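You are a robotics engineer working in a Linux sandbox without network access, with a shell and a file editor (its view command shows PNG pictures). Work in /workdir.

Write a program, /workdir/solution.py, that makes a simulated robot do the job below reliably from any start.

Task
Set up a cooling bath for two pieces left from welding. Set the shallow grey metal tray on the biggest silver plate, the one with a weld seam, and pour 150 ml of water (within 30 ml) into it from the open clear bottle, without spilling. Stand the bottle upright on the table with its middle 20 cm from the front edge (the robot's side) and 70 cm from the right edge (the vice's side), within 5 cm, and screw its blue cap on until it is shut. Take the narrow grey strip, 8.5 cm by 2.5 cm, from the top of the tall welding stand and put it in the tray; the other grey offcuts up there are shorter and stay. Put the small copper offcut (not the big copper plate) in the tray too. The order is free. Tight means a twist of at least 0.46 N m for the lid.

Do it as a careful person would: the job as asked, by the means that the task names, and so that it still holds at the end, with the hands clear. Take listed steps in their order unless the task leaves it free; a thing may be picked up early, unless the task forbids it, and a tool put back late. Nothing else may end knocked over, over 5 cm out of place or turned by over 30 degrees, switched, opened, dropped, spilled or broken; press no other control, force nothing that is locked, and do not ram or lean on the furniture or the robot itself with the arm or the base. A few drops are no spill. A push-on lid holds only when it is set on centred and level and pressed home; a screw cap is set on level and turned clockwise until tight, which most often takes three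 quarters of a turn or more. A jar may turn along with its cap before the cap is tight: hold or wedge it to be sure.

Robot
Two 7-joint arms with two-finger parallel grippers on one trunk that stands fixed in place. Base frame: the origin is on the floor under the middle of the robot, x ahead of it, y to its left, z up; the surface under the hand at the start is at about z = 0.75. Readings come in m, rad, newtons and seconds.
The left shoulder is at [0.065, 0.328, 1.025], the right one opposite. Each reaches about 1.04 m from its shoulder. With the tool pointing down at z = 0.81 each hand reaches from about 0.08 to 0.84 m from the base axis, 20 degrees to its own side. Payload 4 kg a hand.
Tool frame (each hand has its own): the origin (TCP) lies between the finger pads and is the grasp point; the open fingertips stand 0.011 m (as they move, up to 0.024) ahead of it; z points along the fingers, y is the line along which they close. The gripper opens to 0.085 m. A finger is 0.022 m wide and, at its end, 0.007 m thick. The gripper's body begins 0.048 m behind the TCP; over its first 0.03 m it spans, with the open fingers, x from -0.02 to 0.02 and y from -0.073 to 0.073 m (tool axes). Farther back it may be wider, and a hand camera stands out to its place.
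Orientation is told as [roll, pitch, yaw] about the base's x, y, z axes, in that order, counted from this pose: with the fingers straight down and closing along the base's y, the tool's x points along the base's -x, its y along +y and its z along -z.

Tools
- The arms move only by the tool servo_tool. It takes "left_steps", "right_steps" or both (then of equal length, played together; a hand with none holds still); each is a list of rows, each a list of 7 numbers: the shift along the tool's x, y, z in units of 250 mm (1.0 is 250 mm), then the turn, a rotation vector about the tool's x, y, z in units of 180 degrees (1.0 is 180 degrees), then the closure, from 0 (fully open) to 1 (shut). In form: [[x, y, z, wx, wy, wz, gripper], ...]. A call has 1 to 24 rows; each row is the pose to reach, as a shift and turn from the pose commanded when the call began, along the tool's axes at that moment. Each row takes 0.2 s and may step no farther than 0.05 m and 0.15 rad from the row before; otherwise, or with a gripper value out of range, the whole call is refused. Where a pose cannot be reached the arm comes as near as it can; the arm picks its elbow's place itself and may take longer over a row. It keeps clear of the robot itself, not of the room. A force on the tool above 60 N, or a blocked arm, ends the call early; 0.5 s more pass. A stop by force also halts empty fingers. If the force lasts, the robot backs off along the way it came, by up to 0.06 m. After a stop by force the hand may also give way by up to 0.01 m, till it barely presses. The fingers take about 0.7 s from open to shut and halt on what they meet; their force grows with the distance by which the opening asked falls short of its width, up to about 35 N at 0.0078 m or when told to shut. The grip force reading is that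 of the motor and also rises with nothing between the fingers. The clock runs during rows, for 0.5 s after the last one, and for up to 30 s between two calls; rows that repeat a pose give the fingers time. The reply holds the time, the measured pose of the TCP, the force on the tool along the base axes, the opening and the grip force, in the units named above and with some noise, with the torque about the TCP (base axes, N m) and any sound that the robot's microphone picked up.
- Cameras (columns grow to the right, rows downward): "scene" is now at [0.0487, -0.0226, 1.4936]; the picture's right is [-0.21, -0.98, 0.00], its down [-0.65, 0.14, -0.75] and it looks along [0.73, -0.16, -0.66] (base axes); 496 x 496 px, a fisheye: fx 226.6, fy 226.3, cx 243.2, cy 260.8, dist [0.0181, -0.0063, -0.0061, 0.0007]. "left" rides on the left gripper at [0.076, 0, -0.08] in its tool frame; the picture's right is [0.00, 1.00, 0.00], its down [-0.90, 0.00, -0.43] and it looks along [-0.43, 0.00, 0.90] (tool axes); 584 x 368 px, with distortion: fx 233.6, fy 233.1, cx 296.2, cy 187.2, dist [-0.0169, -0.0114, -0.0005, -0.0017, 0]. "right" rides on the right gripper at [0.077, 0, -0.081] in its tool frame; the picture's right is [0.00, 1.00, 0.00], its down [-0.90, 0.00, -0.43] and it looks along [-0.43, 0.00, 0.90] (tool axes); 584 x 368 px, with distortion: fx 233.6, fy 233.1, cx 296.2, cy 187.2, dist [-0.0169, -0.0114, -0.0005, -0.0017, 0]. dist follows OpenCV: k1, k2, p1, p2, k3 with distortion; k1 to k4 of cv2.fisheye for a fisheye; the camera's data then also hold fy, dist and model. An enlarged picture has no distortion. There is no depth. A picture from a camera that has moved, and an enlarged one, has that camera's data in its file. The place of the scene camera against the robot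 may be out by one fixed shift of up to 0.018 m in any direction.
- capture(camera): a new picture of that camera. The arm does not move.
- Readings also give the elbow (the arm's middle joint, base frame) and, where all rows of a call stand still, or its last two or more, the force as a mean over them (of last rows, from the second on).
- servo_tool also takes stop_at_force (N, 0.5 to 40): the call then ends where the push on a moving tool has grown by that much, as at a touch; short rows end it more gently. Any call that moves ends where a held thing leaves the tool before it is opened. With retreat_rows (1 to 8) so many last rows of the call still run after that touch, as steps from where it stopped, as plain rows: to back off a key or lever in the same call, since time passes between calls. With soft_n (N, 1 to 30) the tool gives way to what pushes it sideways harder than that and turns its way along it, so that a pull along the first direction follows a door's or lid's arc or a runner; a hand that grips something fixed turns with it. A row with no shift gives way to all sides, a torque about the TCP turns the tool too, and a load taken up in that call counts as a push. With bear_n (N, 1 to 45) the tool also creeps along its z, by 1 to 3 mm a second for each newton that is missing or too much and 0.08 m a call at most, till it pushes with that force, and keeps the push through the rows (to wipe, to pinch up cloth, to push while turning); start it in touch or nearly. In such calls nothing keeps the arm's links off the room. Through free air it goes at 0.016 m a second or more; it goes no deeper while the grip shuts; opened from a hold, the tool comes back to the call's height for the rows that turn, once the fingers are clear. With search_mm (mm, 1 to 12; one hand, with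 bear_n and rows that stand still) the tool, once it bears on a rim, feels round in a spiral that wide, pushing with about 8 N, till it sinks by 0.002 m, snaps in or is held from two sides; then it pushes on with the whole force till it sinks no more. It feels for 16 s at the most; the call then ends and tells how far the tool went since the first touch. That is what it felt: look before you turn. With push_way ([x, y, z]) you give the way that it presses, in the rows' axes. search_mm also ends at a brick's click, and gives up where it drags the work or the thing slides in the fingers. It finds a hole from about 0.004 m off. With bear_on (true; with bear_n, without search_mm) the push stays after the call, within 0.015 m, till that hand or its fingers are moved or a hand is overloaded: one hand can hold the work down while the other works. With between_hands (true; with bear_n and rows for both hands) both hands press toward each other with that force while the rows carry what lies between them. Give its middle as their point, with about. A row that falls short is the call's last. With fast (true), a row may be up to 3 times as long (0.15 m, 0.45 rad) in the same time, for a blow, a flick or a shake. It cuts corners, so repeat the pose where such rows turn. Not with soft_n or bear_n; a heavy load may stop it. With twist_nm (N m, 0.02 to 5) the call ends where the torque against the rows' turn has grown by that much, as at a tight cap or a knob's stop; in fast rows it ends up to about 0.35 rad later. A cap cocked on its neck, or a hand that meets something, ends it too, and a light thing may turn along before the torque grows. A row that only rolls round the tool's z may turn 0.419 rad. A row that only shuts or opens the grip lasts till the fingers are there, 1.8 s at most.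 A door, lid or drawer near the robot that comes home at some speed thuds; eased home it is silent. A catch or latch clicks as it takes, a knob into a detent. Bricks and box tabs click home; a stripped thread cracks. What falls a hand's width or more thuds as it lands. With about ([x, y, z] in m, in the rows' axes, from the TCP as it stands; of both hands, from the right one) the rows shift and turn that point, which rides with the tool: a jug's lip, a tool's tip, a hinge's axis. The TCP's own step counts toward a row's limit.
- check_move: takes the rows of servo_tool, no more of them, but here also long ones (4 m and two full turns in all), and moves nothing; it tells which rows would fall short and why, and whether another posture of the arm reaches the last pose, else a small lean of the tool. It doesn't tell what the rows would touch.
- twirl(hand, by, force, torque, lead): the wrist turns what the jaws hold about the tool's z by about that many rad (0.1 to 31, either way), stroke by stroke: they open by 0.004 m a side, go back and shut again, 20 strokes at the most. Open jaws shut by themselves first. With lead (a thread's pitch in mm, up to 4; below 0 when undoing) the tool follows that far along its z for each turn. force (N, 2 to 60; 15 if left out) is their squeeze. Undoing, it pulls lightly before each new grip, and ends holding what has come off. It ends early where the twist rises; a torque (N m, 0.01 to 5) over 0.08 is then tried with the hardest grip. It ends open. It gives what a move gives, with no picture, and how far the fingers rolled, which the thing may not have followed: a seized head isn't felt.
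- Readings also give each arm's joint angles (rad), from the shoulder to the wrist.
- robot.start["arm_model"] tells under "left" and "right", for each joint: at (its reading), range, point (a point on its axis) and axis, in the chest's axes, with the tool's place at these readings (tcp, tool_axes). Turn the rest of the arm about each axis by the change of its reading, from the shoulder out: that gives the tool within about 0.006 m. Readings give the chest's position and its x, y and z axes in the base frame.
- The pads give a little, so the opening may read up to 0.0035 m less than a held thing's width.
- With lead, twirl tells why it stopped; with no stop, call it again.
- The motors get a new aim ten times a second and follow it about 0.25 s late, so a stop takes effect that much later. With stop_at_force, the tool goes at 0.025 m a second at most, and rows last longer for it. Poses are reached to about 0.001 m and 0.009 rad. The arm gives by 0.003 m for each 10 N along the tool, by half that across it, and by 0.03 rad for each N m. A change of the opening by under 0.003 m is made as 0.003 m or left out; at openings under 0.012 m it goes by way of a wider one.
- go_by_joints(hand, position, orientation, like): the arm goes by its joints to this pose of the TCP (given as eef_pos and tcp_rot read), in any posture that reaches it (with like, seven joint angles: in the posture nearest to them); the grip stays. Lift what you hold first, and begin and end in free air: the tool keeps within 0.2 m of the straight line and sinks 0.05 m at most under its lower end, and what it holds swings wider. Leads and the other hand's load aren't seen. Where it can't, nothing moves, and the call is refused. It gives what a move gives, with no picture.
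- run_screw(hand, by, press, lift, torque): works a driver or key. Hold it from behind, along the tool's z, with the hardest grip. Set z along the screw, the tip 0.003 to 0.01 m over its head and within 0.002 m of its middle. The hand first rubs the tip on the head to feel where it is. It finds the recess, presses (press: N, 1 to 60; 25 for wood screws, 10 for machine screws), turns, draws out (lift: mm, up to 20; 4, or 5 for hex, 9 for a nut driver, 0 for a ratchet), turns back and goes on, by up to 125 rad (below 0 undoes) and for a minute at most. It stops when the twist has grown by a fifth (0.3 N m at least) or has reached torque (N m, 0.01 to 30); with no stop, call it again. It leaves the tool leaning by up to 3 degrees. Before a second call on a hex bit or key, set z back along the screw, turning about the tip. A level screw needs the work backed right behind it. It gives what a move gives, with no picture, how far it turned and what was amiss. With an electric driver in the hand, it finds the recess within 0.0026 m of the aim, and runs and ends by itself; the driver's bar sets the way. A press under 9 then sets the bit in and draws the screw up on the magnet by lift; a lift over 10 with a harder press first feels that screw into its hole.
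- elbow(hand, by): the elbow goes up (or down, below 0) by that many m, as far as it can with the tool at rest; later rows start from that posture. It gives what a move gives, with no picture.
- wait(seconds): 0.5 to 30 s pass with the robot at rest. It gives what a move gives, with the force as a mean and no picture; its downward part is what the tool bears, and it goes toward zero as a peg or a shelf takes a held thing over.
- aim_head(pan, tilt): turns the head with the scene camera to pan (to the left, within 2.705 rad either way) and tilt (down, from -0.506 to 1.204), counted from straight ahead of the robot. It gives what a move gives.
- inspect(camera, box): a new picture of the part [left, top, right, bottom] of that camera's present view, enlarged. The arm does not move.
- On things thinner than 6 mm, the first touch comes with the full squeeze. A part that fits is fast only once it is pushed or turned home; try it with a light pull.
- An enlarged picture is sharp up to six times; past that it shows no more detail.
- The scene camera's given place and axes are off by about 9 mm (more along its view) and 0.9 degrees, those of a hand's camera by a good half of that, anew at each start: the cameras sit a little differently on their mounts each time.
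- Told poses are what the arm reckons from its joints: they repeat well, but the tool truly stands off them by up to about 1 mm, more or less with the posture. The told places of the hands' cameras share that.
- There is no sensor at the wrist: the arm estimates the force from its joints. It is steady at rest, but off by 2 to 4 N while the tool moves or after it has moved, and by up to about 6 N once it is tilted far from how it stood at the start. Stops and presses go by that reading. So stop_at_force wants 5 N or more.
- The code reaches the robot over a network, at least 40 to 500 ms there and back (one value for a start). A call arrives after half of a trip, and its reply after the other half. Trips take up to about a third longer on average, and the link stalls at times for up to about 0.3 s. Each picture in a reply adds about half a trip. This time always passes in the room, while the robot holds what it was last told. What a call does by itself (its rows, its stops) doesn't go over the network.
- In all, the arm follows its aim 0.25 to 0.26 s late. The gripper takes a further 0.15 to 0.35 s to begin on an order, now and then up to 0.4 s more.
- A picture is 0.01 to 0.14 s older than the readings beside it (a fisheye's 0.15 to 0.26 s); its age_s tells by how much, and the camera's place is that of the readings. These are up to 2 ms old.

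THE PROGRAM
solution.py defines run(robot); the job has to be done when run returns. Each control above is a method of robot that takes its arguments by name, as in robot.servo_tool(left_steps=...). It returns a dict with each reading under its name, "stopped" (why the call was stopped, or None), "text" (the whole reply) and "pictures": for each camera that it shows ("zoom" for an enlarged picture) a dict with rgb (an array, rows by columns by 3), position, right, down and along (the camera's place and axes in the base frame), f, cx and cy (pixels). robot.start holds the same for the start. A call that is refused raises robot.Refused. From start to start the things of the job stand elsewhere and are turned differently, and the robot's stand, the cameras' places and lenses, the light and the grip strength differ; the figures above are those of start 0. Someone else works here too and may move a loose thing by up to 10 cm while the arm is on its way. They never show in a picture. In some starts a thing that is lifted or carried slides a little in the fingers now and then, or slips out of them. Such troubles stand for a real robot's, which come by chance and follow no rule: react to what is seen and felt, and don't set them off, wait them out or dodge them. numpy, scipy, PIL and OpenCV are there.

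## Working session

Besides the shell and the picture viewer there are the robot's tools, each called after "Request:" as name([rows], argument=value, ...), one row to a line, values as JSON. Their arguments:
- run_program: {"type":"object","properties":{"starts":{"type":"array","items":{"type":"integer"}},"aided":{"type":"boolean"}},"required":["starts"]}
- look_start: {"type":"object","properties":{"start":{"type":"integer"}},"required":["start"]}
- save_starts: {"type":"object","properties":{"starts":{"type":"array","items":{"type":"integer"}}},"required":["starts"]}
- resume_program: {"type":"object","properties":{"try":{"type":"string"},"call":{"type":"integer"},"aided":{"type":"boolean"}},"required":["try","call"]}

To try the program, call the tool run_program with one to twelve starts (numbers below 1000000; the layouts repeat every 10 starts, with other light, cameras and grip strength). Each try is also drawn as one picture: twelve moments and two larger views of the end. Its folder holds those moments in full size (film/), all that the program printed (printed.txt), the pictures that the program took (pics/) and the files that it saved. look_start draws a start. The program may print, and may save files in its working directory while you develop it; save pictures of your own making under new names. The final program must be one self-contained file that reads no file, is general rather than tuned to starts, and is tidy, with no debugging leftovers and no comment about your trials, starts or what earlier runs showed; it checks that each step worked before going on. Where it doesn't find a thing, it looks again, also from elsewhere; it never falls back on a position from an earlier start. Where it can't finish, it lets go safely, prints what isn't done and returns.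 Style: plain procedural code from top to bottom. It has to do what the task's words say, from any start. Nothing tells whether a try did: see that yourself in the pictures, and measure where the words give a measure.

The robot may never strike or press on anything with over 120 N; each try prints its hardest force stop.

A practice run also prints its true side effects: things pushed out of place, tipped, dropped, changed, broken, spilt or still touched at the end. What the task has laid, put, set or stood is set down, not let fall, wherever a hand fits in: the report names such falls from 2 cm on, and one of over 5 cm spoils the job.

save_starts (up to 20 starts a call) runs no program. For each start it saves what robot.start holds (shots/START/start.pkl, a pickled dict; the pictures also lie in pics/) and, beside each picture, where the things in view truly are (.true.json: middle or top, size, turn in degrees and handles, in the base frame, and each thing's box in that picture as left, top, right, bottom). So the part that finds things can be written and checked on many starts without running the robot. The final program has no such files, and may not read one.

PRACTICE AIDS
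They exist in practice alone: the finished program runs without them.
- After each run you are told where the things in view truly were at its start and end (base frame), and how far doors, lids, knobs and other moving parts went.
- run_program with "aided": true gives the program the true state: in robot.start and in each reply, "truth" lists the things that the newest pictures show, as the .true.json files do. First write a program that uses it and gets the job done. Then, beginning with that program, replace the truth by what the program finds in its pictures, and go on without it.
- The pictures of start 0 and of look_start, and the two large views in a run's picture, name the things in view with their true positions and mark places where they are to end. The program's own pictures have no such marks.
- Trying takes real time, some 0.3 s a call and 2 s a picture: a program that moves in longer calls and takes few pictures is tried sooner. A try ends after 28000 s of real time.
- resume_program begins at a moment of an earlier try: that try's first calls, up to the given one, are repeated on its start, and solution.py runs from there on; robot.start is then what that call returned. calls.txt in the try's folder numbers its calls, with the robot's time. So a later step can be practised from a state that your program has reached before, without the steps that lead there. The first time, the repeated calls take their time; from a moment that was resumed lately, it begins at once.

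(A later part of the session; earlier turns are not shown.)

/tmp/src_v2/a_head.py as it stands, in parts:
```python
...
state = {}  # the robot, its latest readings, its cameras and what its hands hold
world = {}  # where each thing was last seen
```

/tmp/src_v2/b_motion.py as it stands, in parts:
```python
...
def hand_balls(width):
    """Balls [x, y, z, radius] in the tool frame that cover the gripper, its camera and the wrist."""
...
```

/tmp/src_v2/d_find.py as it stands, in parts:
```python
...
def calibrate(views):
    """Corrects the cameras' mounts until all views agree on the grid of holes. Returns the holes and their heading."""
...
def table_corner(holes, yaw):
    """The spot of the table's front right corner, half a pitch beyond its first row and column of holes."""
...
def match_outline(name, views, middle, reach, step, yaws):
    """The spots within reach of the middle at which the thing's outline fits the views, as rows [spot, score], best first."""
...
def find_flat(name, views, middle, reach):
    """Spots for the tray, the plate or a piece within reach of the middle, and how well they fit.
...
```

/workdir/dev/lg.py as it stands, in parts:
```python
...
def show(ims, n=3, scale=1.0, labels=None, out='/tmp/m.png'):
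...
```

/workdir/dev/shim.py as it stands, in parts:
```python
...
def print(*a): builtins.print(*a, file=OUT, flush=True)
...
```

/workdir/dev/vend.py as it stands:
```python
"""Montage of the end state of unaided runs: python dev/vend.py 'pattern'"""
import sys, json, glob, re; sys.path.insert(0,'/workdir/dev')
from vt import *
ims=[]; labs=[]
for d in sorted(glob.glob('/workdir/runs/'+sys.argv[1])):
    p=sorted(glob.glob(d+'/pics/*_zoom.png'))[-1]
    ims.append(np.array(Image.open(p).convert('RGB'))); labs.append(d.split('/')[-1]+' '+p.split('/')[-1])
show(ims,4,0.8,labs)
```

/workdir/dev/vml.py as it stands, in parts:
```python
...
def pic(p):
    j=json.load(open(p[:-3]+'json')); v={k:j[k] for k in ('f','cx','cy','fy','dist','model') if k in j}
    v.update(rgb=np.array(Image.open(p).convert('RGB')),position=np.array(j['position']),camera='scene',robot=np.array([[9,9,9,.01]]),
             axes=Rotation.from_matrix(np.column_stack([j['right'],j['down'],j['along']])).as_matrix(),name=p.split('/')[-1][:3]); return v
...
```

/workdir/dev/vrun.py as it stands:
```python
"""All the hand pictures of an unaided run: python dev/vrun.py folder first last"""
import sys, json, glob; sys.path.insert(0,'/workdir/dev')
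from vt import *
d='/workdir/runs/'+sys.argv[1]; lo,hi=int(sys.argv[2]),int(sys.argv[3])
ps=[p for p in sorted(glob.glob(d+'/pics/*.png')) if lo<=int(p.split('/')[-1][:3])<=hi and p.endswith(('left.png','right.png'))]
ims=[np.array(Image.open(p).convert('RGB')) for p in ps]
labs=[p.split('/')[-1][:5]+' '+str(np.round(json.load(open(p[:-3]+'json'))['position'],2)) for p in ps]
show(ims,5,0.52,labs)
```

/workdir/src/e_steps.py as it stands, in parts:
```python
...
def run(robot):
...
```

View /tmp/m1.png

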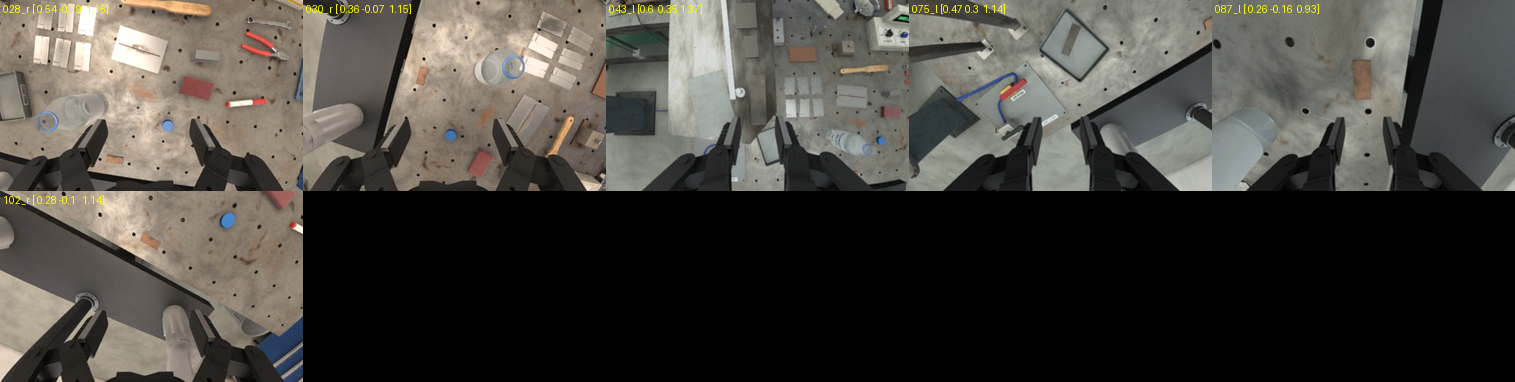

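View /tmp/m2.png

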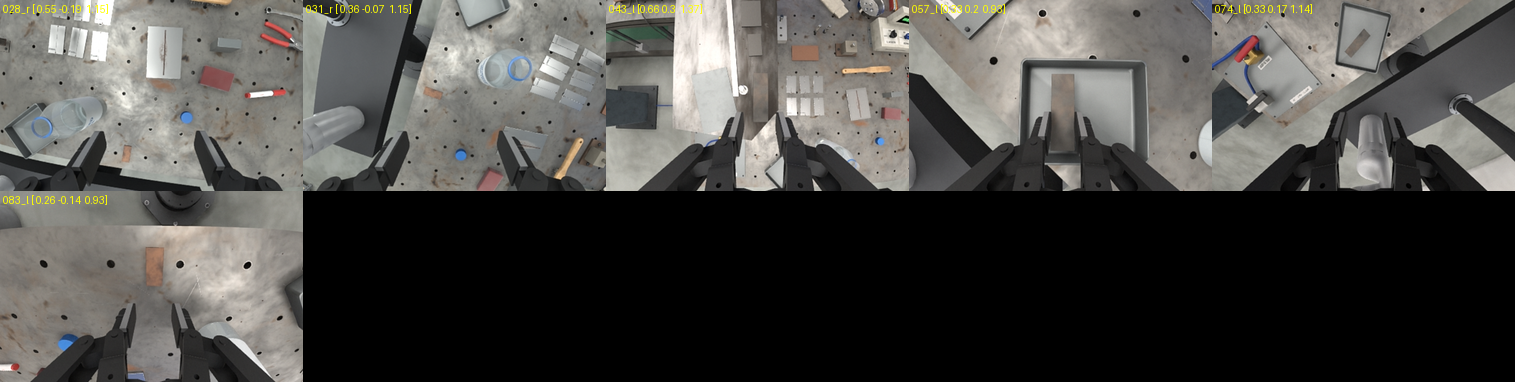

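```bash
cd /workdir; export OMP_NUM_THREADS=1; python dev/vrun.py 033_start5433 40 420; cp /tmp/m.png /tmp/m1.png; python dev/vend.py '033*'; cp /tmp/m.png /tmp/m2.png; awk '{print $1":"int($2)":"substr($4,1,4)}' runs/033_start5433/calls.txt | grep -v ":insp" | tr '\n' ' ' | cut -c1-7000
```

```text
1:2:serv 2:12:go_b 3:13:serv 4:15:serv 5:24:go_b 6:26:serv 7:28:aim_ 8:28:capt 9:28:capt 10:29:capt 13:32:serv 14:32:capt 15:36:serv 16:36:capt 17:42:serv 18:42:capt 19:45:serv 20:47:serv 21:47:capt 22:51:serv 23:51:capt 24:56:serv 25:56:capt 26:60:serv 27:92:serv 29:95:serv 33:99:serv 34:100:serv 35:100:capt 37:103:serv 38:105:serv 39:107:serv 40:108:serv 41:110:serv 42:111:serv 43:113:serv 46:115:serv 47:116:serv 48:116:capt 50:119:serv 51:121:serv 52:123:serv 53:124:serv 54:125:serv 55:128:serv 57:133:serv 58:134:serv 59:138:serv 62:142:serv 63:142:capt 65:147:serv 68:150:serv 69:155:serv 70:155:capt 72:158:serv 73:160:serv 74:162:serv 75:163:serv 76:164:serv 77:166:serv 79:170:serv 80:171:capt 82:173:serv 83:176:serv 84:177:serv 85:179:serv 86:179:capt 88:186:serv 91:189:serv 92:194:serv 93:194:capt 95:196:serv 96:199:serv 97:201:serv 98:202:serv 99:203:serv 100:205:serv 101:207:serv 104:209:serv 105:210:serv 106:210:capt 110:213:serv 111:217:serv 112:217:capt 114:220:serv 115:222:serv 116:224:serv 117:225:serv 118:226:serv 119:228:serv 121:233:serv 122:233:capt 124:236:serv 125:239:serv 126:240:serv 127:242:serv 128:242:capt 130:250:serv 131:251:serv 134:254:serv 135:259:serv 136:259:capt 138:261:serv 139:264:serv 140:265:serv 141:267:serv 143:269:serv 144:271:serv 145:273:serv 146:273:capt 148:275:serv 149:276:capt 151:281:serv 154:284:serv 155:285:capt 157:288:serv 160:293:serv 161:298:serv 162:299:capt 164:301:serv 165:301:capt 167:307:serv 170:310:serv 171:310:capt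 173:314:serv 174:318:serv 175:319:capt 177:323:serv 180:327:serv 181:332:serv 182:332:capt 184:334:serv 185:335:capt 187:341:serv 190:344:serv 191:344:capt 193:347:serv 196:352:serv 197:357:serv 198:358:capt 200:360:serv 201:361:capt 203:366:serv 206:369:serv 207:369:capt 209:373:serv 210:378:serv 211:378:capt 213:382:serv 216:385:serv 217:390:serv 218:390:capt 220:393:serv 221:393:capt 223:400:serv 226:402:serv 227:403:capt 229:406:serv 230:411:serv 231:411:capt 233:416:serv 236:419:serv 237:424:serv 238:424:capt 240:427:serv 241:428:capt 243:433:serv 246:436:serv 247:436:capt 249:440:serv 252:444:serv 253:449:serv 254:449:capt 256:452:serv 257:452:capt 259:459:serv 262:461:serv 263:462:capt 265:465:serv 266:470:serv 267:470:capt 269:475:serv 272:478:serv 273:483:serv 274:484:capt 276:486:serv 277:487:capt 279:492:serv 282:495:serv 283:495:capt 285:499:serv 288:504:serv 289:509:serv 290:509:capt 292:512:serv 293:512:capt 295:518:serv 298:521:serv 299:521:capt 301:525:serv 302:530:serv 303:530:capt 305:535:serv 308:538:serv 309:543:serv 310:543:capt 312:546:serv 313:546:capt 315:551:serv 318:554:serv 319:554:capt 321:558:serv 322:563:serv 323:563:capt 325:568:serv 328:571:serv 329:576:serv 330:576:capt 332:579:serv 333:579:capt 335:585:serv 338:588:serv 339:588:capt 341:591:serv 344:596:serv 345:601:serv 346:601:capt 348:603:serv 349:604:capt 351:610:serv 354:613:serv 355:614:capt 357:618:serv 358:623:serv 359:623:capt 361:627:serv 364:631:serv 365:636:serv 366:636:capt 368:639:serv 369:639:capt 371:645:serv 374:648:serv 375:649:capt 377:652:serv 380:657:serv 381:662:serv 382:662:capt 384:665:serv 385:665:capt 387:670:serv 390:673:serv 391:674:capt 393:677:serv 396:682:serv 397:687:serv 398:687:capt 400:690:serv 401:690:capt 403:696:serv 406:699:serv 407:700:capt 409:703:serv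 410:708:serv 411:708:capt 413:713:serv 416:717:serv 417:722:serv 418:722:capt 420:725:serv 421:725:capt 423:731:serv 426:734:serv 427:734:capt 429:739:serv 430:743:serv 431:744:capt 433:749:serv 436:751:serv 437:757:serv 438:757:capt 440:760:serv 441:760:capt 443:765:serv 446:769:serv 447:769:capt 449:773:serv 450:777:serv 451:778:capt 453:781:serv 456:784:serv 457:789:serv 458:790:capt 460:793:serv 461:794:capt 463:800:serv 466:803:serv 467:804:capt 469:808:serv 470:812:serv 471:813:capt 473:816:serv 476:819:serv 477:824:serv 478:825:capt 480:828:serv 481:828:capt 483:834:serv 486:837:serv 487:837:capt 489:841:serv 490:845:serv 491:845:capt 493:849:serv 496:853:serv 497:858:serv 498:858:capt 500:861:serv 501:861:capt 503:864:serv 504:866:serv 505:867:serv 506:869:serv 508:875:serv 509:879:serv 510:880:serv 511:883:serv 512:885:serv 513:886:serv 514:887:capt 516:892:serv 518:895:serv 519:898:serv 520:902:serv 521:905:serv 523:907:serv 525:909:serv 527:911:serv 529:913:serv 531:916:serv 532:917:serv 533:918:capt 534:920:elbo 535:922:serv 536:922:capt 537:926:serv 538:927:capt 540:929:serv 541:931:wait 542:932:capt 544:935:serv 545:938:wait 546:938:capt 548:941:serv 549:944:wait 550:944:capt 552:948:serv 553:949:capt 554:954:serv 555:960:serv 556:968:wait 557:973:serv 558:975:serv 560:977:serv 561:980:wait 562:980:capt 564:983:serv 565:986:wait 566:987:capt 568:990:serv 569:993:wait 570:993:capt 572:997:serv 573:997:capt 574:1003:serv 575:1008:serv 576:1010:serv 577:1017:wait 578:1023:serv 579:1025:serv 581:1027:serv 582:1030:wait 583:1030:capt 585:1033:serv 586:1036:wait 587:1037:capt 589:1040:serv 590:1043:wait 591:1043:capt 593:1047:serv 595:1051:serv 596:1051:capt 597:1055:serv 598:1057:serv 599:1059:wait 601:1061:serv 602:1063:serv 603:1069:serv 605:1075:serv 606:1076:serv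 608:1078:serv 609:1081:serv 610:1081:capt 612:1083:serv 613:1085:serv 614:1087:serv 615:1089:serv 616:1095:serv 617:1096:serv 618:1100:serv 619:1102:serv 620:1104:serv 621:1133:twir 622:1135:serv 623:1136:serv 624:1139:serv 625:1140:serv 626:1143:serv 627:1145:serv 628:1151:serv 629:1155:serv 
```

View /tmp/m1.png

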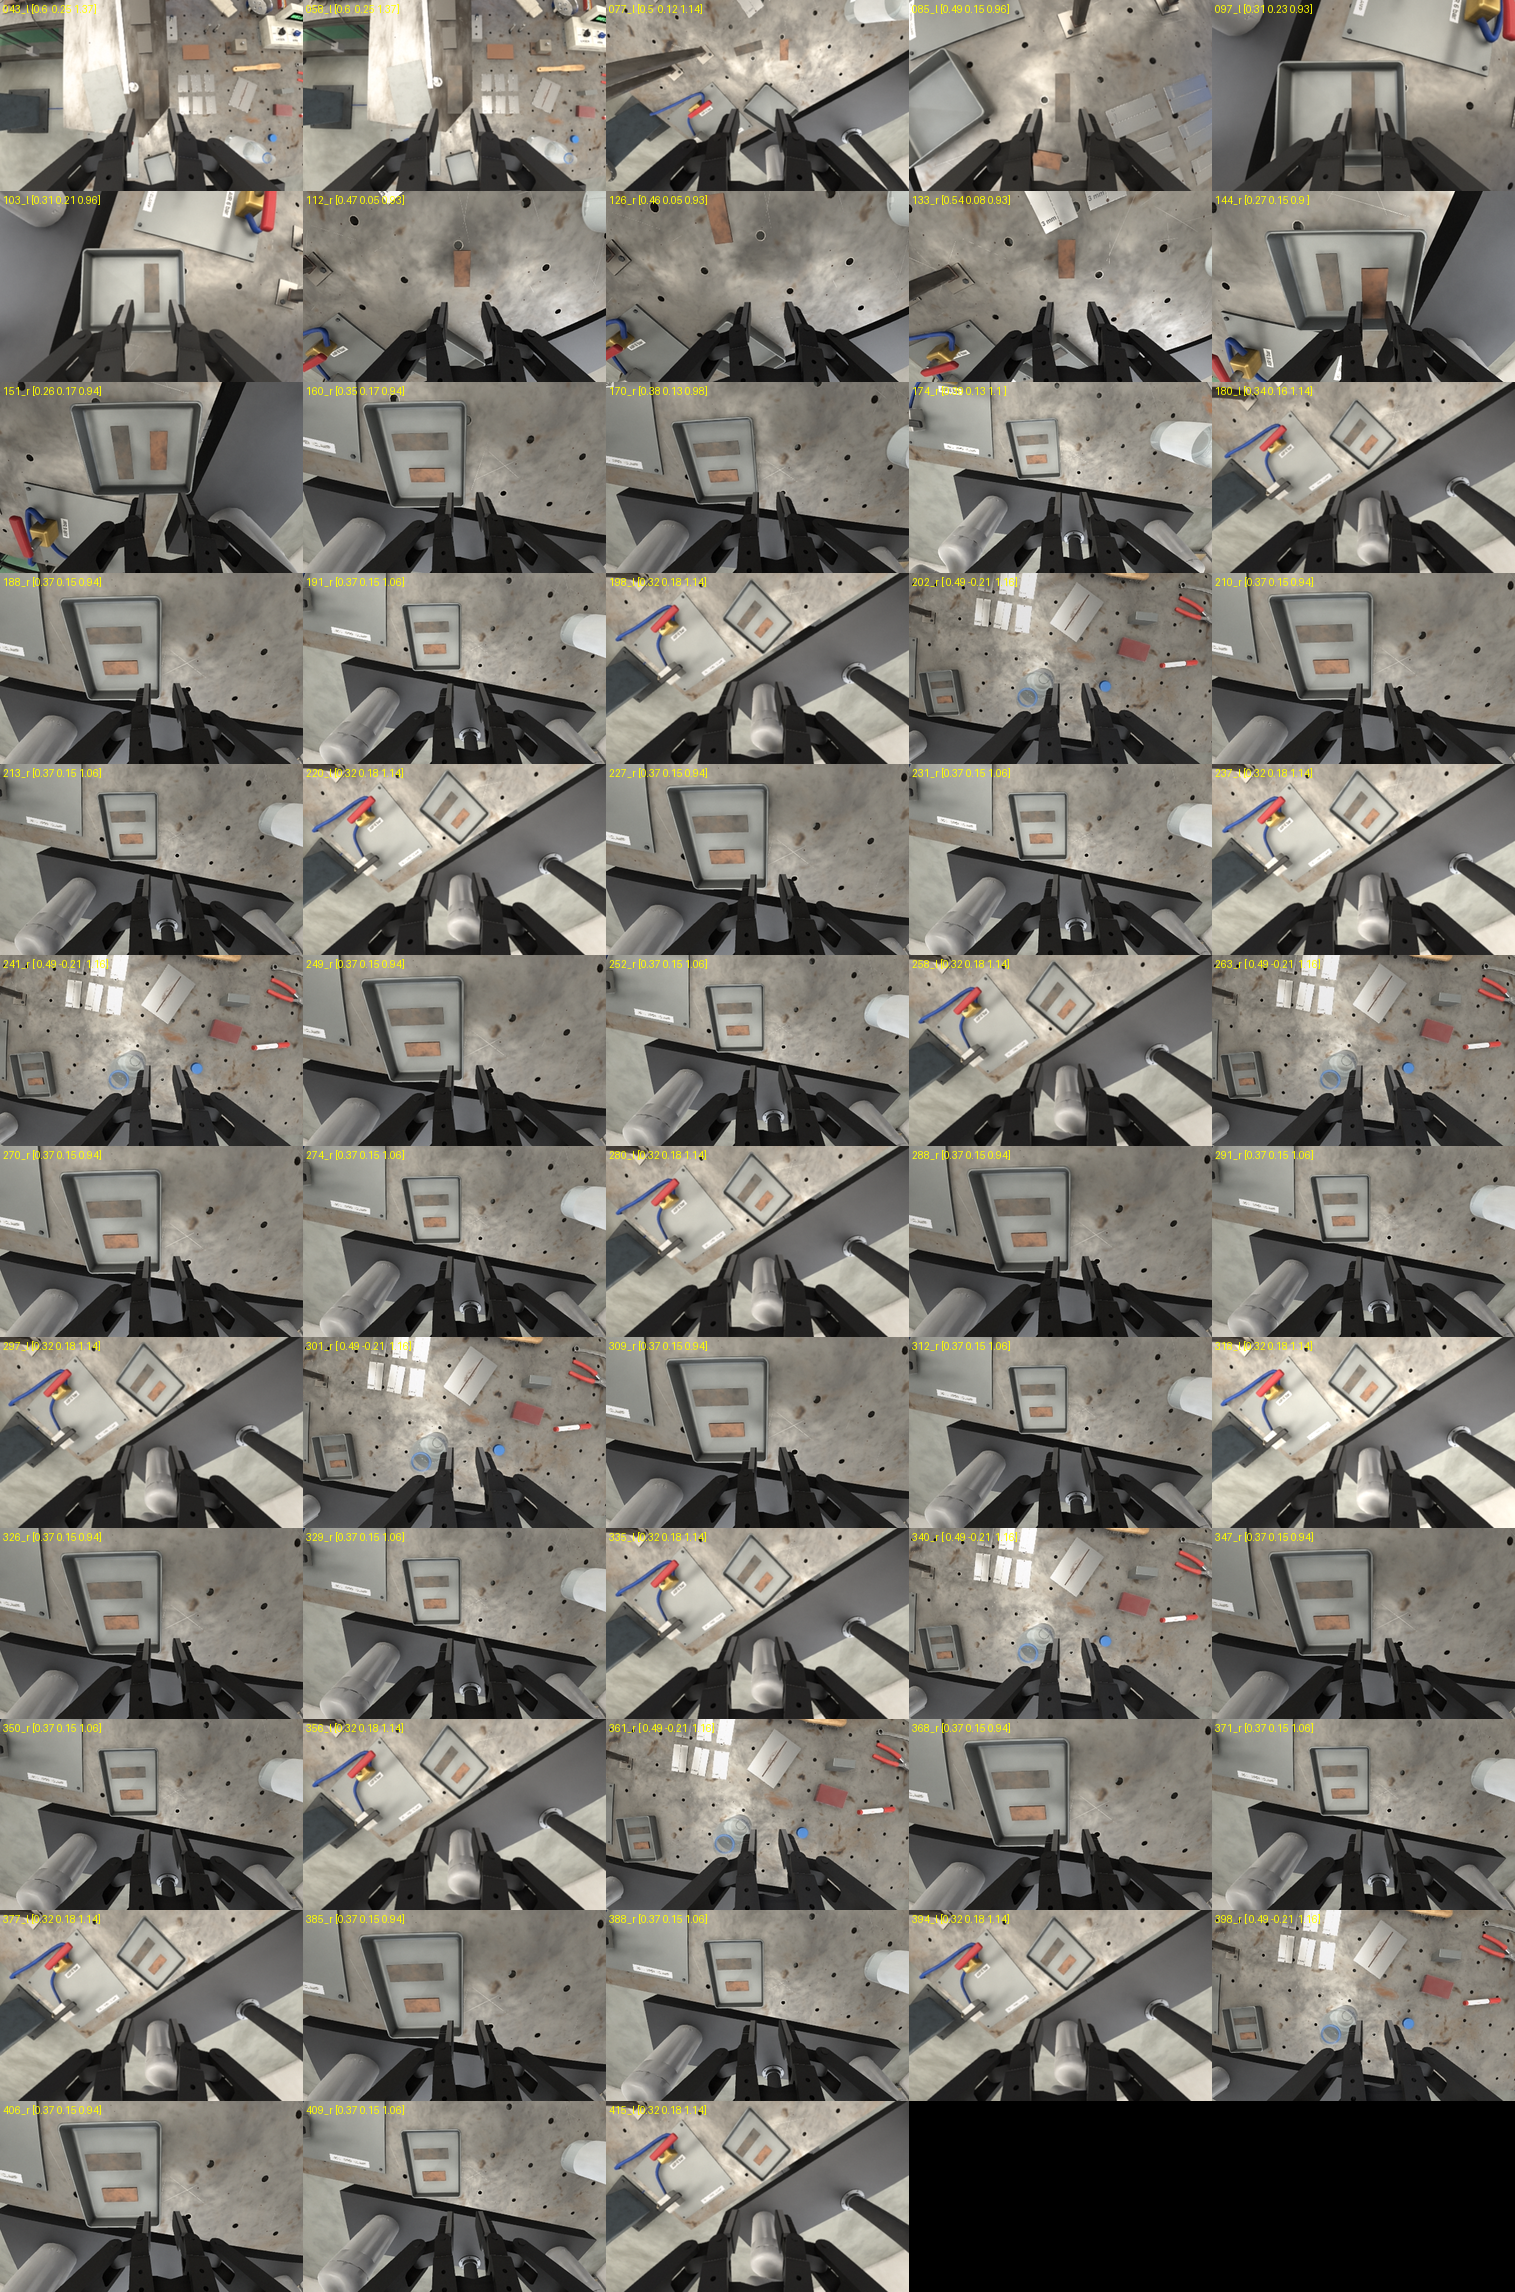

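View /tmp/m2.png

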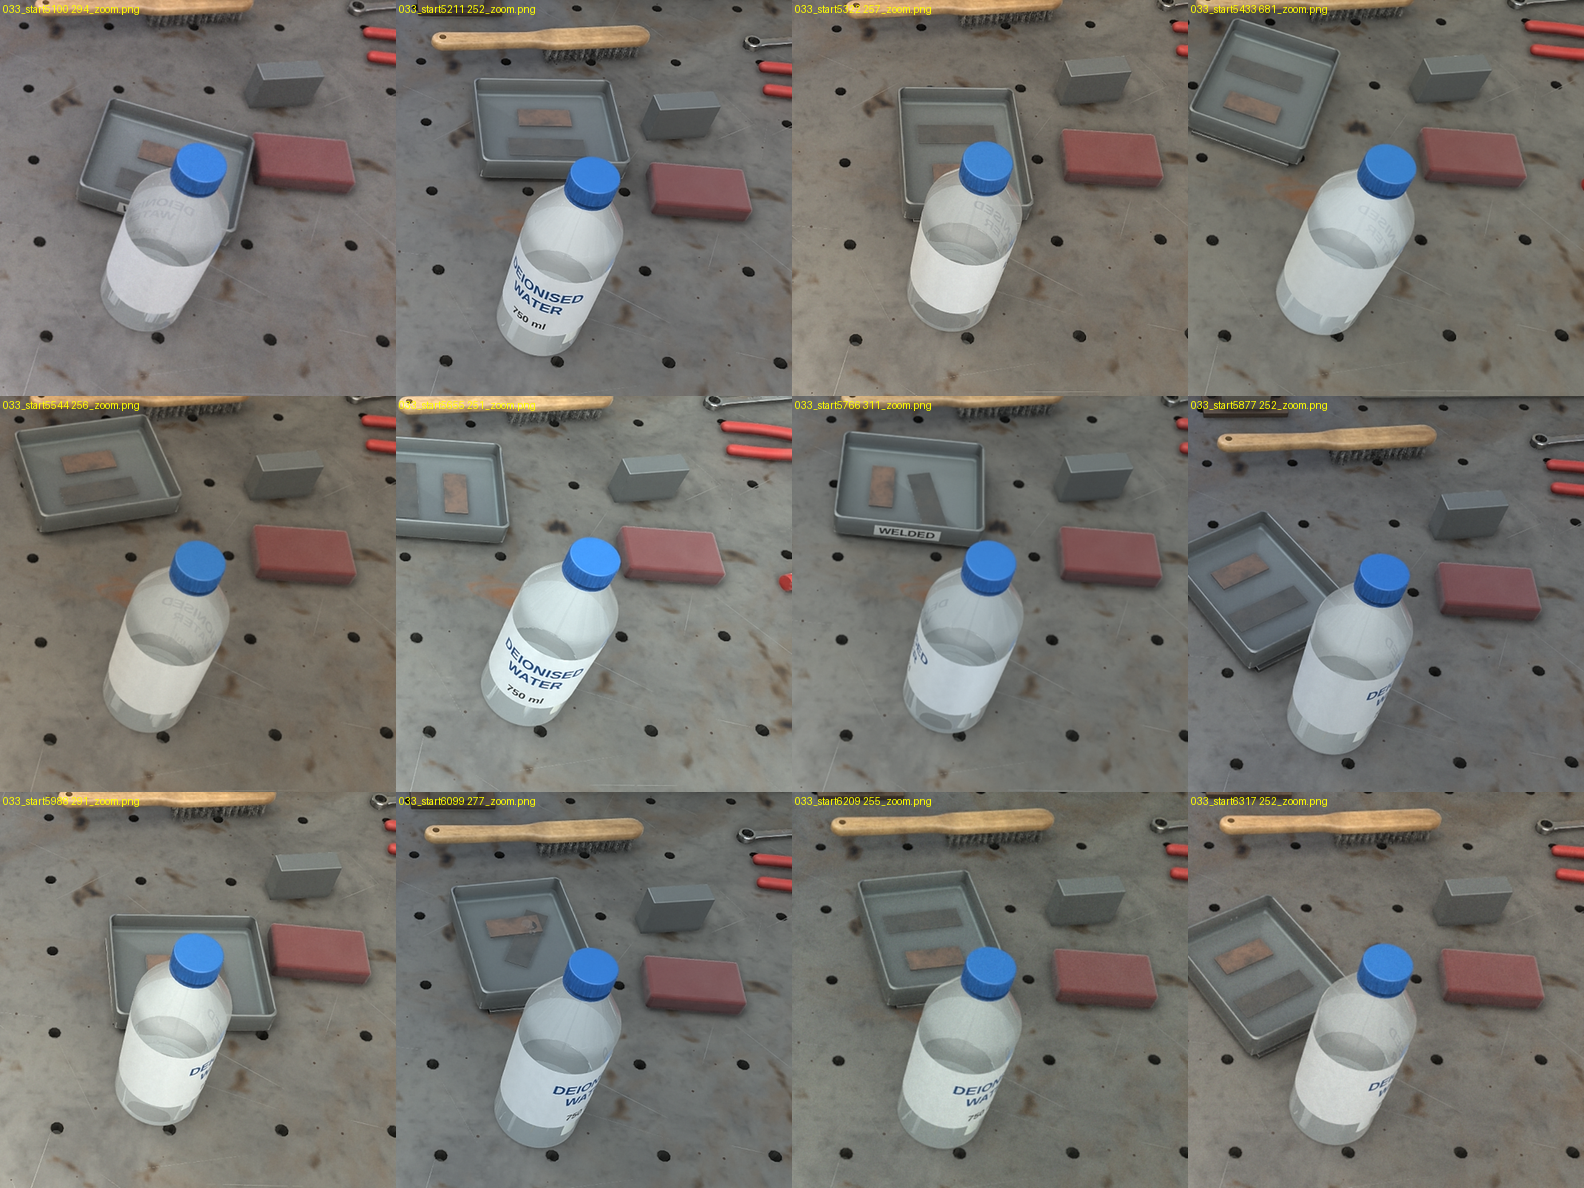

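```bash
cd /workdir; sed -n 200,339p src/d_find.py; echo; cat dev/replay.py; cat dev/vt.py; cat dev/lg.py
```

```text
    sheet = level_sheet(spot[:3] + SIZE[name][2] * UP, np.array(SIZE[name][:2]) * 0.35, 0.002, spot[3])
    seen = [(from_above(view, sheet), view['rgb'][::8, ::8].astype(float)) for view in views]
    return np.median(np.concatenate([redness(image[free]) - np.median(redness(whole)) for (image, free), whole in seen] + [[0]]))


def could_be(name, views, spot):
    """Tells the pieces from their like: copper by its colour, a fallen strip by not having lain there before."""
    if name == 'strip' and not on_stand(spot):
        before = match_outline(name, state['first views'], spot, (0.006, 0.006), 0.0015, spot[3] + np.array([-4, 0, 4]))
        if before[0, 4] > 0.44:
            return False
    return name not in PIECES or (tint(name, views, spot) > 0.074) == (name == 'copper')


def find_flat(name, views, middle, reach):
    """Spots for the tray, the plate or a piece within reach of the middle, and how well they fit.

    The tray's walls look somewhat like the strip, which has to show more clearly there.
    """
    step, turn = (0.0015, 4) if name in PIECES else (0.003, 3)
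    rows = match_outline(name, views, middle, reach, step, np.arange(0, 180, turn))
    if on_stand(middle):
        rows = rows[[over_part(row, 'stand') for row in rows]]
    elif name == 'strip':
        rows = rows[[not (over_part(row, 'tools') or over_part(row, 'back')) for row in rows]]
    options = []
    for _ in range(14):
        if len(rows) == 0 or len(options) == 4:
            break
        spot, rough = rows[0, :4], rows[0, 4]
        rows = rows[[apart(row, spot) > 0.015 for row in rows]]
        spot[2] = middle[2] if on_stand(middle) else level_under(name, spot)
        fine = match_outline('rim' if name == 'tray' else name, views, spot, (3 * step, 3 * step), step / 3,
                             spot[3] + np.linspace(-turn, turn, 9))[0]
        amid_walls = name == 'strip' and 'tray' in world and not on_stand(spot) and lies_over(spot, 'tray', -0.01)
        if could_be(name, views, fine[:4]):
            options.append((fine[:4], (rough + fine[4]) / 2 - 0.1 * amid_walls))
    return options


# ---------------------------------------------------------------- finding round blue things

def blueness(image, view):
    return (image[..., 2] - image[..., 0]) / np.float32(3 * np.median(view['rgb'][::8, ::8]) + 30)


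def silhouette(view, name, middle, axes):
    """Points on the outline that the cap or the ring has in the view, and the outward directions there in the picture."""
    circle, (width, _, height) = np.array([heading(yaw) for yaw in range(0, 360, 4)]), SIZE[name]
    points = middle + np.vstack([circle * (width / 2 - inward) + side * UP * (height / 2 - BEVEL[name] + inward)
                                 for side in (-1, 1) for inward in (0, BEVEL[name])]) @ axes.T
    outward = circle[::2, :2]
    return points[np.argmax(outward @ project(view, points).T, axis=1)], outward


def fit_round(name, views, middle, axes=np.eye(3), reach=(0.0075, 0.0075, 0.0)):
    """Shifts the cap or the ring along its axes until its outline fits the views. Returns its middle and how well it fits."""
    for step in (0.001, 0.00025):
        spans = [np.arange(-round(far / step), round(far / step) + 1) * step for far in reach]
        shifts = np.stack(np.meshgrid(*spans), -1).reshape(-1, 3) @ axes.T
        total, count = np.zeros(len(shifts)), 15
        for view in views:
            points, outward = silhouette(view, name, middle, axes)
            pixels = project(view, points + shifts[:, None])
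            inside = np.all((pixels > 0) & (pixels < view['rgb'].shape[1::-1]), axis=-1)
            covers = view['robot'][np.linalg.norm(view['robot'][:, :3] - middle, axis=1) > 0.045]
            keep = inside.any(0) & ~hidden(view, points, covers)
            if keep.sum() < 12:
                continue
            ray = middle - view['position']
            scale = view['f'] / np.linalg.norm(ray)
            hollow = name == 'ring' and abs(ray @ axes[:, 2]) > 0.5 * np.linalg.norm(ray)
            gap = max(1.0, 0.8 * step * scale)
            image = blurred(view['rgb'].astype(np.float32), 0.6 * gap)
            inner, outer, hole = (cv2.remap(image, (pixels + out * outward).astype(np.float32), None, cv2.INTER_LINEAR,
                                            borderMode=cv2.BORDER_REPLICATE) for out in (-gap, gap, -gap - 0.007 * scale))
            blue = blueness(inner, view)
            if hollow:
                contrast = 2 * (blue - np.maximum(blueness(outer, view), blueness(hole, view)))
            else:
                step_in_light = np.abs(brightness(inner) - brightness(outer))
                contrast = blue - blueness(outer, view) + np.clip(1.5 * blue, 0, 0.15) * step_in_light
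            total += np.sum(np.tanh(contrast / 0.1) * inside * keep, axis=1)
            count += keep.sum()
        middle, reach = middle + shifts[np.argmax(total)], np.minimum(reach, 0.0015)
    return middle, total.max() / count


def find_round(name, views, middle, reach):
    """Spots for the cap, or for the bottle by the blue ring round its neck or by its cap, and how well they fit."""
    part = 'ring' if name == 'bottle' and not state['capped'] else 'cap'
    rise = RING_HEIGHT if part == 'ring' else SIZE['cap'][2] / 2 + CAP_SHUT * (name == 'bottle')
    sheet = level_sheet(middle[:3] + rise * UP, np.array(reach) + 0.03, 0.002)
    distance = np.linalg.norm(level_sheet(np.zeros(3), (0.036, 0.036), 0.002), axis=-1)
    blue, plain = (distance < 0.014, np.abs(distance - 0.032) < 0.003) if part == 'cap' else (
        np.abs(distance - 0.017) < 0.0015, (distance < 0.01) | (np.abs(distance - 0.025) < 0.002))
    kernel = (blue / blue.sum() - plain / plain.sum()).astype(np.float32)
    total, weight = np.zeros(sheet.shape[:2]), 0.2
    for view in views:
        image, free = from_above(view, sheet)
        rays = view['position'] - sheet
        free = (cv2.blur(free.astype(np.float32), (19, 19)) > 0.6) & (rays[..., 2] > 0.35 * np.linalg.norm(rays, axis=-1))
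        total, weight = total + cv2.filter2D(blueness(image, view), -1, kernel) * free, weight + free
    options = []
    for place in [middle, *(sheet[row, column] for row, column in peaks(total / weight, 15, 0.02)[:4])]:
        place = np.r_[place[:2], rise + (level_under(name, place) if name == 'cap' else TABLE)]
        place, fit = fit_round(part, views, place)
        options.append((np.r_[place - rise * UP, 0.0], fit))
    return options


def find(name, views, near=None):
    """A thing's spot on the near half of the table, or within a hand's width of the spot near. None if it is not seen."""
    middle, reach = (np.r_[on_table(0.27, 0.8), 0], (0.27, 0.52)) if near is None else (near, (0.125, 0.125))
    options = (find_round if name in ('cap', 'bottle') else find_flat)(name, views, middle, reach)
    spot, fit = max(options, key=lambda option: option[1], default=(None, 0))
    return spot if fit > LEAST_FIT[name] else None


def find_again(name, views, spot):
    """A piece's spot if its outline shows, however faintly, just where it was last seen. Otherwise None."""
    best = match_outline(name, views, spot, (0.0045, 0.0045), 0.0005, spot[3] + np.linspace(-4, 4, 9))[0]
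    return best[:4] if best[4] > LEAST_FIT['seen again'] else None


# ---------------------------------------------------------------- the water in the bottle

def water_line(view, foot, axis, levels):
    """How much the bottle's far wall shows one thin, unbroken and about level line at each of the levels."""
    bearing = np.degrees(np.arctan2(*(foot + 0.1 * axis - view['position'])[1::-1]))
    out = np.array([heading(bearing + angle) for angle in range(-40, 41)])
    out *= BOTTLE_BORE / np.sqrt(1 - (out @ axis) ** 2)[:, None]
    image, inside = sample(view, foot + levels[:, None, None] * axis + out)
    ridge = np.abs(ndimage.gaussian_filter(brightness(image), (1.5, 2.0), order=(2, 0))) * inside
    ridge = ndimage.uniform_filter1d(ridge, 5, axis=0)
    ridge /= ridge + 4 * np.median(ridge[inside])
    rows, columns = np.indices(ridge.shape)
    slanted = [ndimage.map_coordinates(ridge, [rows + slope * (columns - 40), columns], order=1)
               for slope in np.linspace(-0.25, 0.25, 21)]
    return np.percentile(slanted, 30, axis=2).max(0)

"""Replays the logged finds with the present code: python dev/replay.py names 'run patterns' [-v]"""
import sys; sys.path.insert(0,'/workdir/dev')
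from vt import *
names=sys.argv[1].split(','); verbose='-v' in sys.argv
for d in runs(*[a for a in sys.argv[2:] if a!='-v']):
    L=load(d); state['first views']=L['views'][:13]; out=[]
    for k,f in enumerate(L['finds']):
        if f['name'] not in names or (f['near'] is None and f['name'] not in ('cap','bottle') and not verbose): continue
        world.clear(); world.update(f['world']); state['mount fix']=f['fix']; state['capped']=f['capped']
        views=[L['views'][i] for i in f['views']]; n=f['name']
        middle, reach = (np.r_[on_table(0.27, 0.8), 0], (0.27, 0.52)) if f['near'] is None else (f['near'], (0.125, 0.125))
        o=sorted((find_round if n in ('cap','bottle') else find_flat)(n,views,middle,reach),key=lambda o:-o[1])
        t=views[-1]['truth'].get(n); 
        if not o: out.append('#%d%s none'%(k,n[0])); continue
        rival=max([s for p,s in o if apart(p,o[0][0])>.012],default=0)
        out.append('#%d%s/%s %.2f(%.2f) e%s'%(k,n[0],''.join(v['camera'][0] for v in views)[:3],o[0][1],rival,'%.1f'%(apart(o[0][0],spot_of(t))*1000) if t else '?'))
    print(d.split('/')[-1],' '.join(out))
import sys, glob, time; sys.path.insert(0, '/workdir/dev')
from lg import *
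import os
g = program(*['/workdir/src/' + f for f in sorted(os.listdir('/workdir/src')) if f.endswith('.py')])
globals().update({k: v for k, v in g.items() if k not in ('load', 'show', 'run')})
TRUE = {'sample tray': 'tray', 'welded sample plate': 'plate', 'water bottle': 'bottle', 'run-off strip': 'strip', 'copper offcut': 'copper', 'lid': 'cap', 'welding table': 'table'}
def spot_of(t):
    n = TRUE[t['name']]; yaw = t['yaw'] + (90 if t['size'][1] > t['size'][0] else 0)
    if n == 'table': return np.array([t['centre'][0] - 1.493 / 2, t['centre'][1] - 1.547 / 2, 0.75, 0.0])
    return np.array([*t['centre'][:2], t['centre'][2] - t['size'][2] / 2, yaw], float)
def runs(*pats):
    return [d for p in (pats or ['*']) for d in sorted(glob.glob('/workdir/runs/' + p)) if os.path.exists(d + '/log.pkl')]
def setup(d, fresh=False):
    L = load(d); world.clear(); state['mount fix'] = {c: np.zeros(6) for c in ('left', 'right', 'scene')}
    f = d + '/fix.pkl'
    if os.path.exists(f) and not fresh: state['mount fix'], L['holes'] = pickle.load(open(f, 'rb'))
    else:
        L['holes'] = calibrate(L['views'][:13]); pickle.dump((state['mount fix'], L['holes']), open(f, 'wb'))
    world['table'] = spot_of(L['views'][0]['truth']['table'])
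    state['first views'] = L['views'][:13]; state['capped'] = False
    return L
import pickle, sys, numpy as np, cv2, glob
from PIL import Image, ImageDraw
def load(run):
    d = glob.glob('/workdir/runs/%03d_*' % run)[0] if isinstance(run, int) else run
    L = pickle.load(open(d + '/log.pkl', 'rb'))
    for v in L['views']: v['rgb'] = cv2.imdecode(v['rgb'], cv2.IMREAD_UNCHANGED)
    L['dir'] = d
    return L
def show(ims, n=3, scale=1.0, labels=None, out='/tmp/m.png'):
    ims = [Image.fromarray(np.clip(i, 0, 255).astype(np.uint8)).convert('RGB') for i in ims]
    ims = [im.resize((int(im.width * scale), int(im.height * scale)), Image.LANCZOS) for im in ims]
    w = max(i.width for i in ims); h = max(i.height for i in ims)
    M = Image.new('RGB', (w * n, h * ((len(ims) + n - 1) // n))); d = ImageDraw.Draw(M)
    for i, im in enumerate(ims):
        M.paste(im, ((i % n) * w, (i // n) * h))
        if labels: d.text(((i % n) * w + 3, (i // n) * h + 3), str(labels[i]), fill=(255, 255, 0))
    M.save(out)
def program(*parts):
    g = {}
    for p in parts or sorted(glob.glob('/workdir/src/*.py')): exec(compile(open(p).read(), p, 'exec'), g)
    return g
```

```bash
cd /workdir; sed -n 1,40p dev/vml.py; cat runs/033_start5433/pics/188_right.json; echo; cat runs/033_start5433/pics/189_zoom.json; ls runs/033_start5433/pics/*.png | sed -n 1,75p | xargs -n1 basename | tr '\n' ' '; ls runs/*/log.pkl | wc -l
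```

```text
"""Measures the poured amount in unaided runs from the saved pictures: python dev/vml.py 'pattern'"""
import sys, json, glob, re; sys.path.insert(0,'/workdir/dev')
from vt import *
state['mount fix']={c:np.zeros(6) for c in ('left','right','scene')}
def pic(p):
    j=json.load(open(p[:-3]+'json')); v={k:j[k] for k in ('f','cx','cy','fy','dist','model') if k in j}
    v.update(rgb=np.array(Image.open(p).convert('RGB')),position=np.array(j['position']),camera='scene',robot=np.array([[9,9,9,.01]]),
             axes=Rotation.from_matrix(np.column_stack([j['right'],j['down'],j['along']])).as_matrix(),name=p.split('/')[-1][:3]); return v
levels=np.arange(0.025,0.14,0.0004)
def level(v,capped):
    state['capped']=capped; world.clear()
    c=onto_level(v,np.array(v['rgb'].shape[1::-1])/2.,TABLE+RING_HEIGHT)
    o=max(find_round('bottle',[v],np.r_[c[:2],TABLE,0],(0.08,0.08)),key=lambda o:o[1])
    foot=o[0][:3]; bearing=np.degrees(np.arctan2(*(foot-v['position'])[1::-1]))
    out=np.array([heading(bearing+a) for a in range(-40,41)])*BOTTLE_BORE
    im,_=sample(v,foot+levels[:,None,None]*UP+out)
    return water_line(v,foot,UP,levels),im,o[1]
def edge(im,lo,hi):
    """Height of the strongest bright-above, dark-below step between lo and hi, allowing a slant."""
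    d=ndimage.gaussian_filter(brightness(im),(2,2),order=(1,0))*np.sign(hi-lo); r,c=np.indices(d.shape)
    s=np.max([np.percentile(ndimage.map_coordinates(d,[r+k*(c-40),c],order=1),40,axis=1) for k in np.linspace(-.3,.3,25)],0)
    s[(levels<min(lo,hi))|(levels>max(lo,hi))]=-9; return levels[s.argmax()]*1000
if __name__=='__main__':
  ims=[]; labs=[]
  for d in sorted(glob.glob('/workdir/runs/'+sys.argv[1])):
    zs=[pic(p) for p in sorted(glob.glob(d+'/pics/*_zoom.png'))]
    first=min(i for i,v in enumerate(zs) if v['position'][2]<1.0 and v['axes'][2,2]>-.7 and v['position'][2]>.9)
    ishead=lambda v:v['position'][2]>1.44 and abs(v['position'][1])<.05
    before=[]
    for v in filter(ishead,zs[2:first]):
        r,im,fit=level(v,False)
        if fit>.4: before.append((v['f']*fit,v['name'],im,edge(im,.06,.125)))
    r,ime,fit=level(list(filter(ishead,zs))[-1],True); end=edge(ime,.035,.1)
    start=np.median([b[3] for b in before]); best=min(before,key=lambda b:abs(b[3]-start))
    print(d.split('/')[-1],'before',[round(b[3],1) for b in before],'end %.1f'%end,'ml %.0f'%((start-end)*ML_PER_METRE/1000),flush=True)
    for im,l,t in ((best[2],best[3],'s'),(ime,end,'e')):
        im=np.clip((im-np.median(im))*3+128,0,255); im[np.abs(levels*1000-l)<.21,:10]=(255,0,0)
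        ims.append(im[::-1]); labs.append(d.split('start')[-1]+t)
  show(ims,10,1.6,labs)
{"position": [0.369, 0.1481, 0.9415], "right": [0.2335, -0.9724, -0.0015], "down": [-0.8782, -0.2115, 0.4291], "along": [-0.4175, -0.0988, -0.9033], "f": 233.6, "cx": 296.2, "cy": 187.2, "fy": 233.1, "dist": [-0.0169, -0.0114, -0.0005, -0.0017, 0], "model": "radial", "age_s": 0.035}
{"position": [0.3689, 0.148, 0.9418], "right": [0.2335, -0.9724, -0.0019], "down": [-0.8783, -0.2117, 0.4288], "along": [-0.4173, -0.0984, -0.9035], "f": 348.9, "cx": 404.5, "cy": 286.6, "age_s": 0.044}000_left.png 000_right.png 000_scene.png 010_scene.png 011_left.png 012_right.png 013_zoom.png 014_zoom.png 016_left.png 019_left.png 022_left.png 026_right.png 028_right.png 031_right.png 035_zoom.png 037_zoom.png 038_zoom.png 039_zoom.png 043_left.png 044_zoom.png 054_zoom.png 055_zoom.png 058_left.png 059_zoom.png 068_zoom.png 073_zoom.png 074_zoom.png 077_left.png 078_zoom.png 080_zoom.png 081_zoom.png 085_left.png 086_zoom.png 094_zoom.png 097_left.png 098_zoom.png 103_left.png 104_zoom.png 107_zoom.png 108_zoom.png 112_right.png 113_zoom.png 122_zoom.png 123_zoom.png 126_right.png 127_zoom.png 128_zoom.png 129_zoom.png 133_right.png 134_zoom.png 142_zoom.png 144_right.png 145_zoom.png 151_right.png 152_zoom.png 155_zoom.png 156_zoom.png 160_right.png 161_zoom.png 166_zoom.png 170_right.png 172_zoom.png 174_right.png 175_zoom.png 177_zoom.png 178_zoom.png 180_left.png 181_zoom.png 184_zoom.png 185_zoom.png 188_right.png 189_zoom.png 191_right.png 192_zoom.png 195_zoom.png 87
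```

```bash
cd /workdir; export OMP_NUM_THREADS=1; cat > dev/vtray.py <<'E'
"""Tray scores in the saved close views of an unaided run."""
import sys; sys.path.insert(0,'/workdir/dev')
from vml import *
def views_of(d):
    out={}; last='scene'
    for p in sorted(glob.glob(d+'/pics/*.png')):
        v=pic(p); kind=p.split('_')[-1][:-4]
        if kind!='zoom': v['camera']=kind; last=kind
        else: v['camera']='scene' if v['position'][2]>1.44 and abs(v['position'][1])<.05 else last
        if v['camera']!='scene':
            if 'dist' in v:
                R=v['axes']@np.array([[0,1,0],[-.9026,0,-.4305],[-.4305,0,.9026]]); P=v['position']-R@[.076,0,-.08]
                balls=hand_balls(.025 if int(v['name'])>33 else .085); balls[:,:3]=P+balls[:,:3]@R.T
            v['robot']=balls
        out[int(v['name'])]=v
    return out
if __name__=='__main__':
    V=views_of('/workdir/runs/033_start5433')
    first=[v for k,v in V.items() if k<33]
    world['table']=table_corner(*calibrate(first)); print(world['table'], state['mount fix'])
    near=np.array([.30,.21,.75,15.])
    for ks in ((160,161),(170,172),(174,175),(180,181),(188,189),(191,192),(198,199),(210,211),(213,214)):
        vs=[V[k] for k in ks if k in V]
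        rows=match_outline('tray',vs,near,(.125,.125),.003,np.arange(0,180,3))
        o=find_flat('tray',vs,near,(.125,.125))
        print(ks,np.round(rows[0],3),[(np.round(s,3).tolist(),round(f,2)) for s,f in sorted(o,key=lambda o:-o[1])[:2]])
    show([V[k]['rgb'] for k in (160,161,170,172,188,189,191,192)],2,.9)
E
python dev/vtray.py
```

```text
[ 0.19708982 -0.94679711  0.75       -0.100485  ] {'left': array([ 1.97019639e-03,  4.99743607e-03, -3.62859960e-05, -2.76180601e-03,
        1.05344818e-02,  1.79564787e-03]), 'right': array([-0.0076823 ,  0.0013188 , -0.00943554, -0.00558557,  0.0030926 ,
        0.00976474]), 'scene': array([-0.00289573,  0.00791371, -0.0027148 ,  0.00138653,  0.00431325,
        0.00449124])}
(160, 161) [0.281 0.213 0.75  9.    0.362] [([0.253, 0.205, 0.75, 15.75], np.float64(0.35)), ([0.282, 0.211, 0.75, 12.0], np.float64(0.32))]
(170, 172) [0.302 0.195 0.75  6.    0.345] [([0.214, 0.172, 0.75, 15.0], np.float64(0.36)), ([0.271, 0.334, 0.75, 104.25], np.float64(0.3))]
(174, 175) [0.3   0.192 0.75  9.    0.419] [([0.298, 0.194, 0.75, 12.0], np.float64(0.37)), ([0.267, 0.187, 0.75, 14.25], np.float64(0.29))]
(180, 181) [ 0.242  0.328  0.75  99.     0.32 ] [([0.298, 0.198, 0.75, 13.5], np.float64(0.36)), ([0.237, 0.328, 0.75, 96.75], np.float64(0.27))]
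(188, 189) [  0.264   0.334   0.75  102.      0.42 ] [([0.268, 0.333, 0.75, 103.5], np.float64(0.35)), ([0.275, 0.327, 0.75, 0.0], np.float64(0.32))]
(191, 192) [  0.256   0.329   0.75  105.      0.325] [([0.296, 0.202, 0.75, 12.0], np.float64(0.32)), ([0.246, 0.23, 0.75, 90.0], np.float64(0.28))]
(198, 199) [0.299 0.195 0.75  9.    0.343] [([0.298, 0.196, 0.75, 12.0], np.float64(0.35)), ([0.412, 0.091, 0.75, 13.5], np.float64(0.3))]
(210, 211) [  0.261   0.334   0.75  102.      0.449] [([0.298, 0.193, 0.75, 12.0], np.float64(0.37)), ([0.266, 0.333, 0.75, 103.5], np.float64(0.37))]
(213, 214) [  0.253   0.328   0.75  105.      0.332] [([0.296, 0.202, 0.75, 12.0], np.float64(0.32)), ([0.246, 0.23, 0.75, 90.0], np.float64(0.28))]
```

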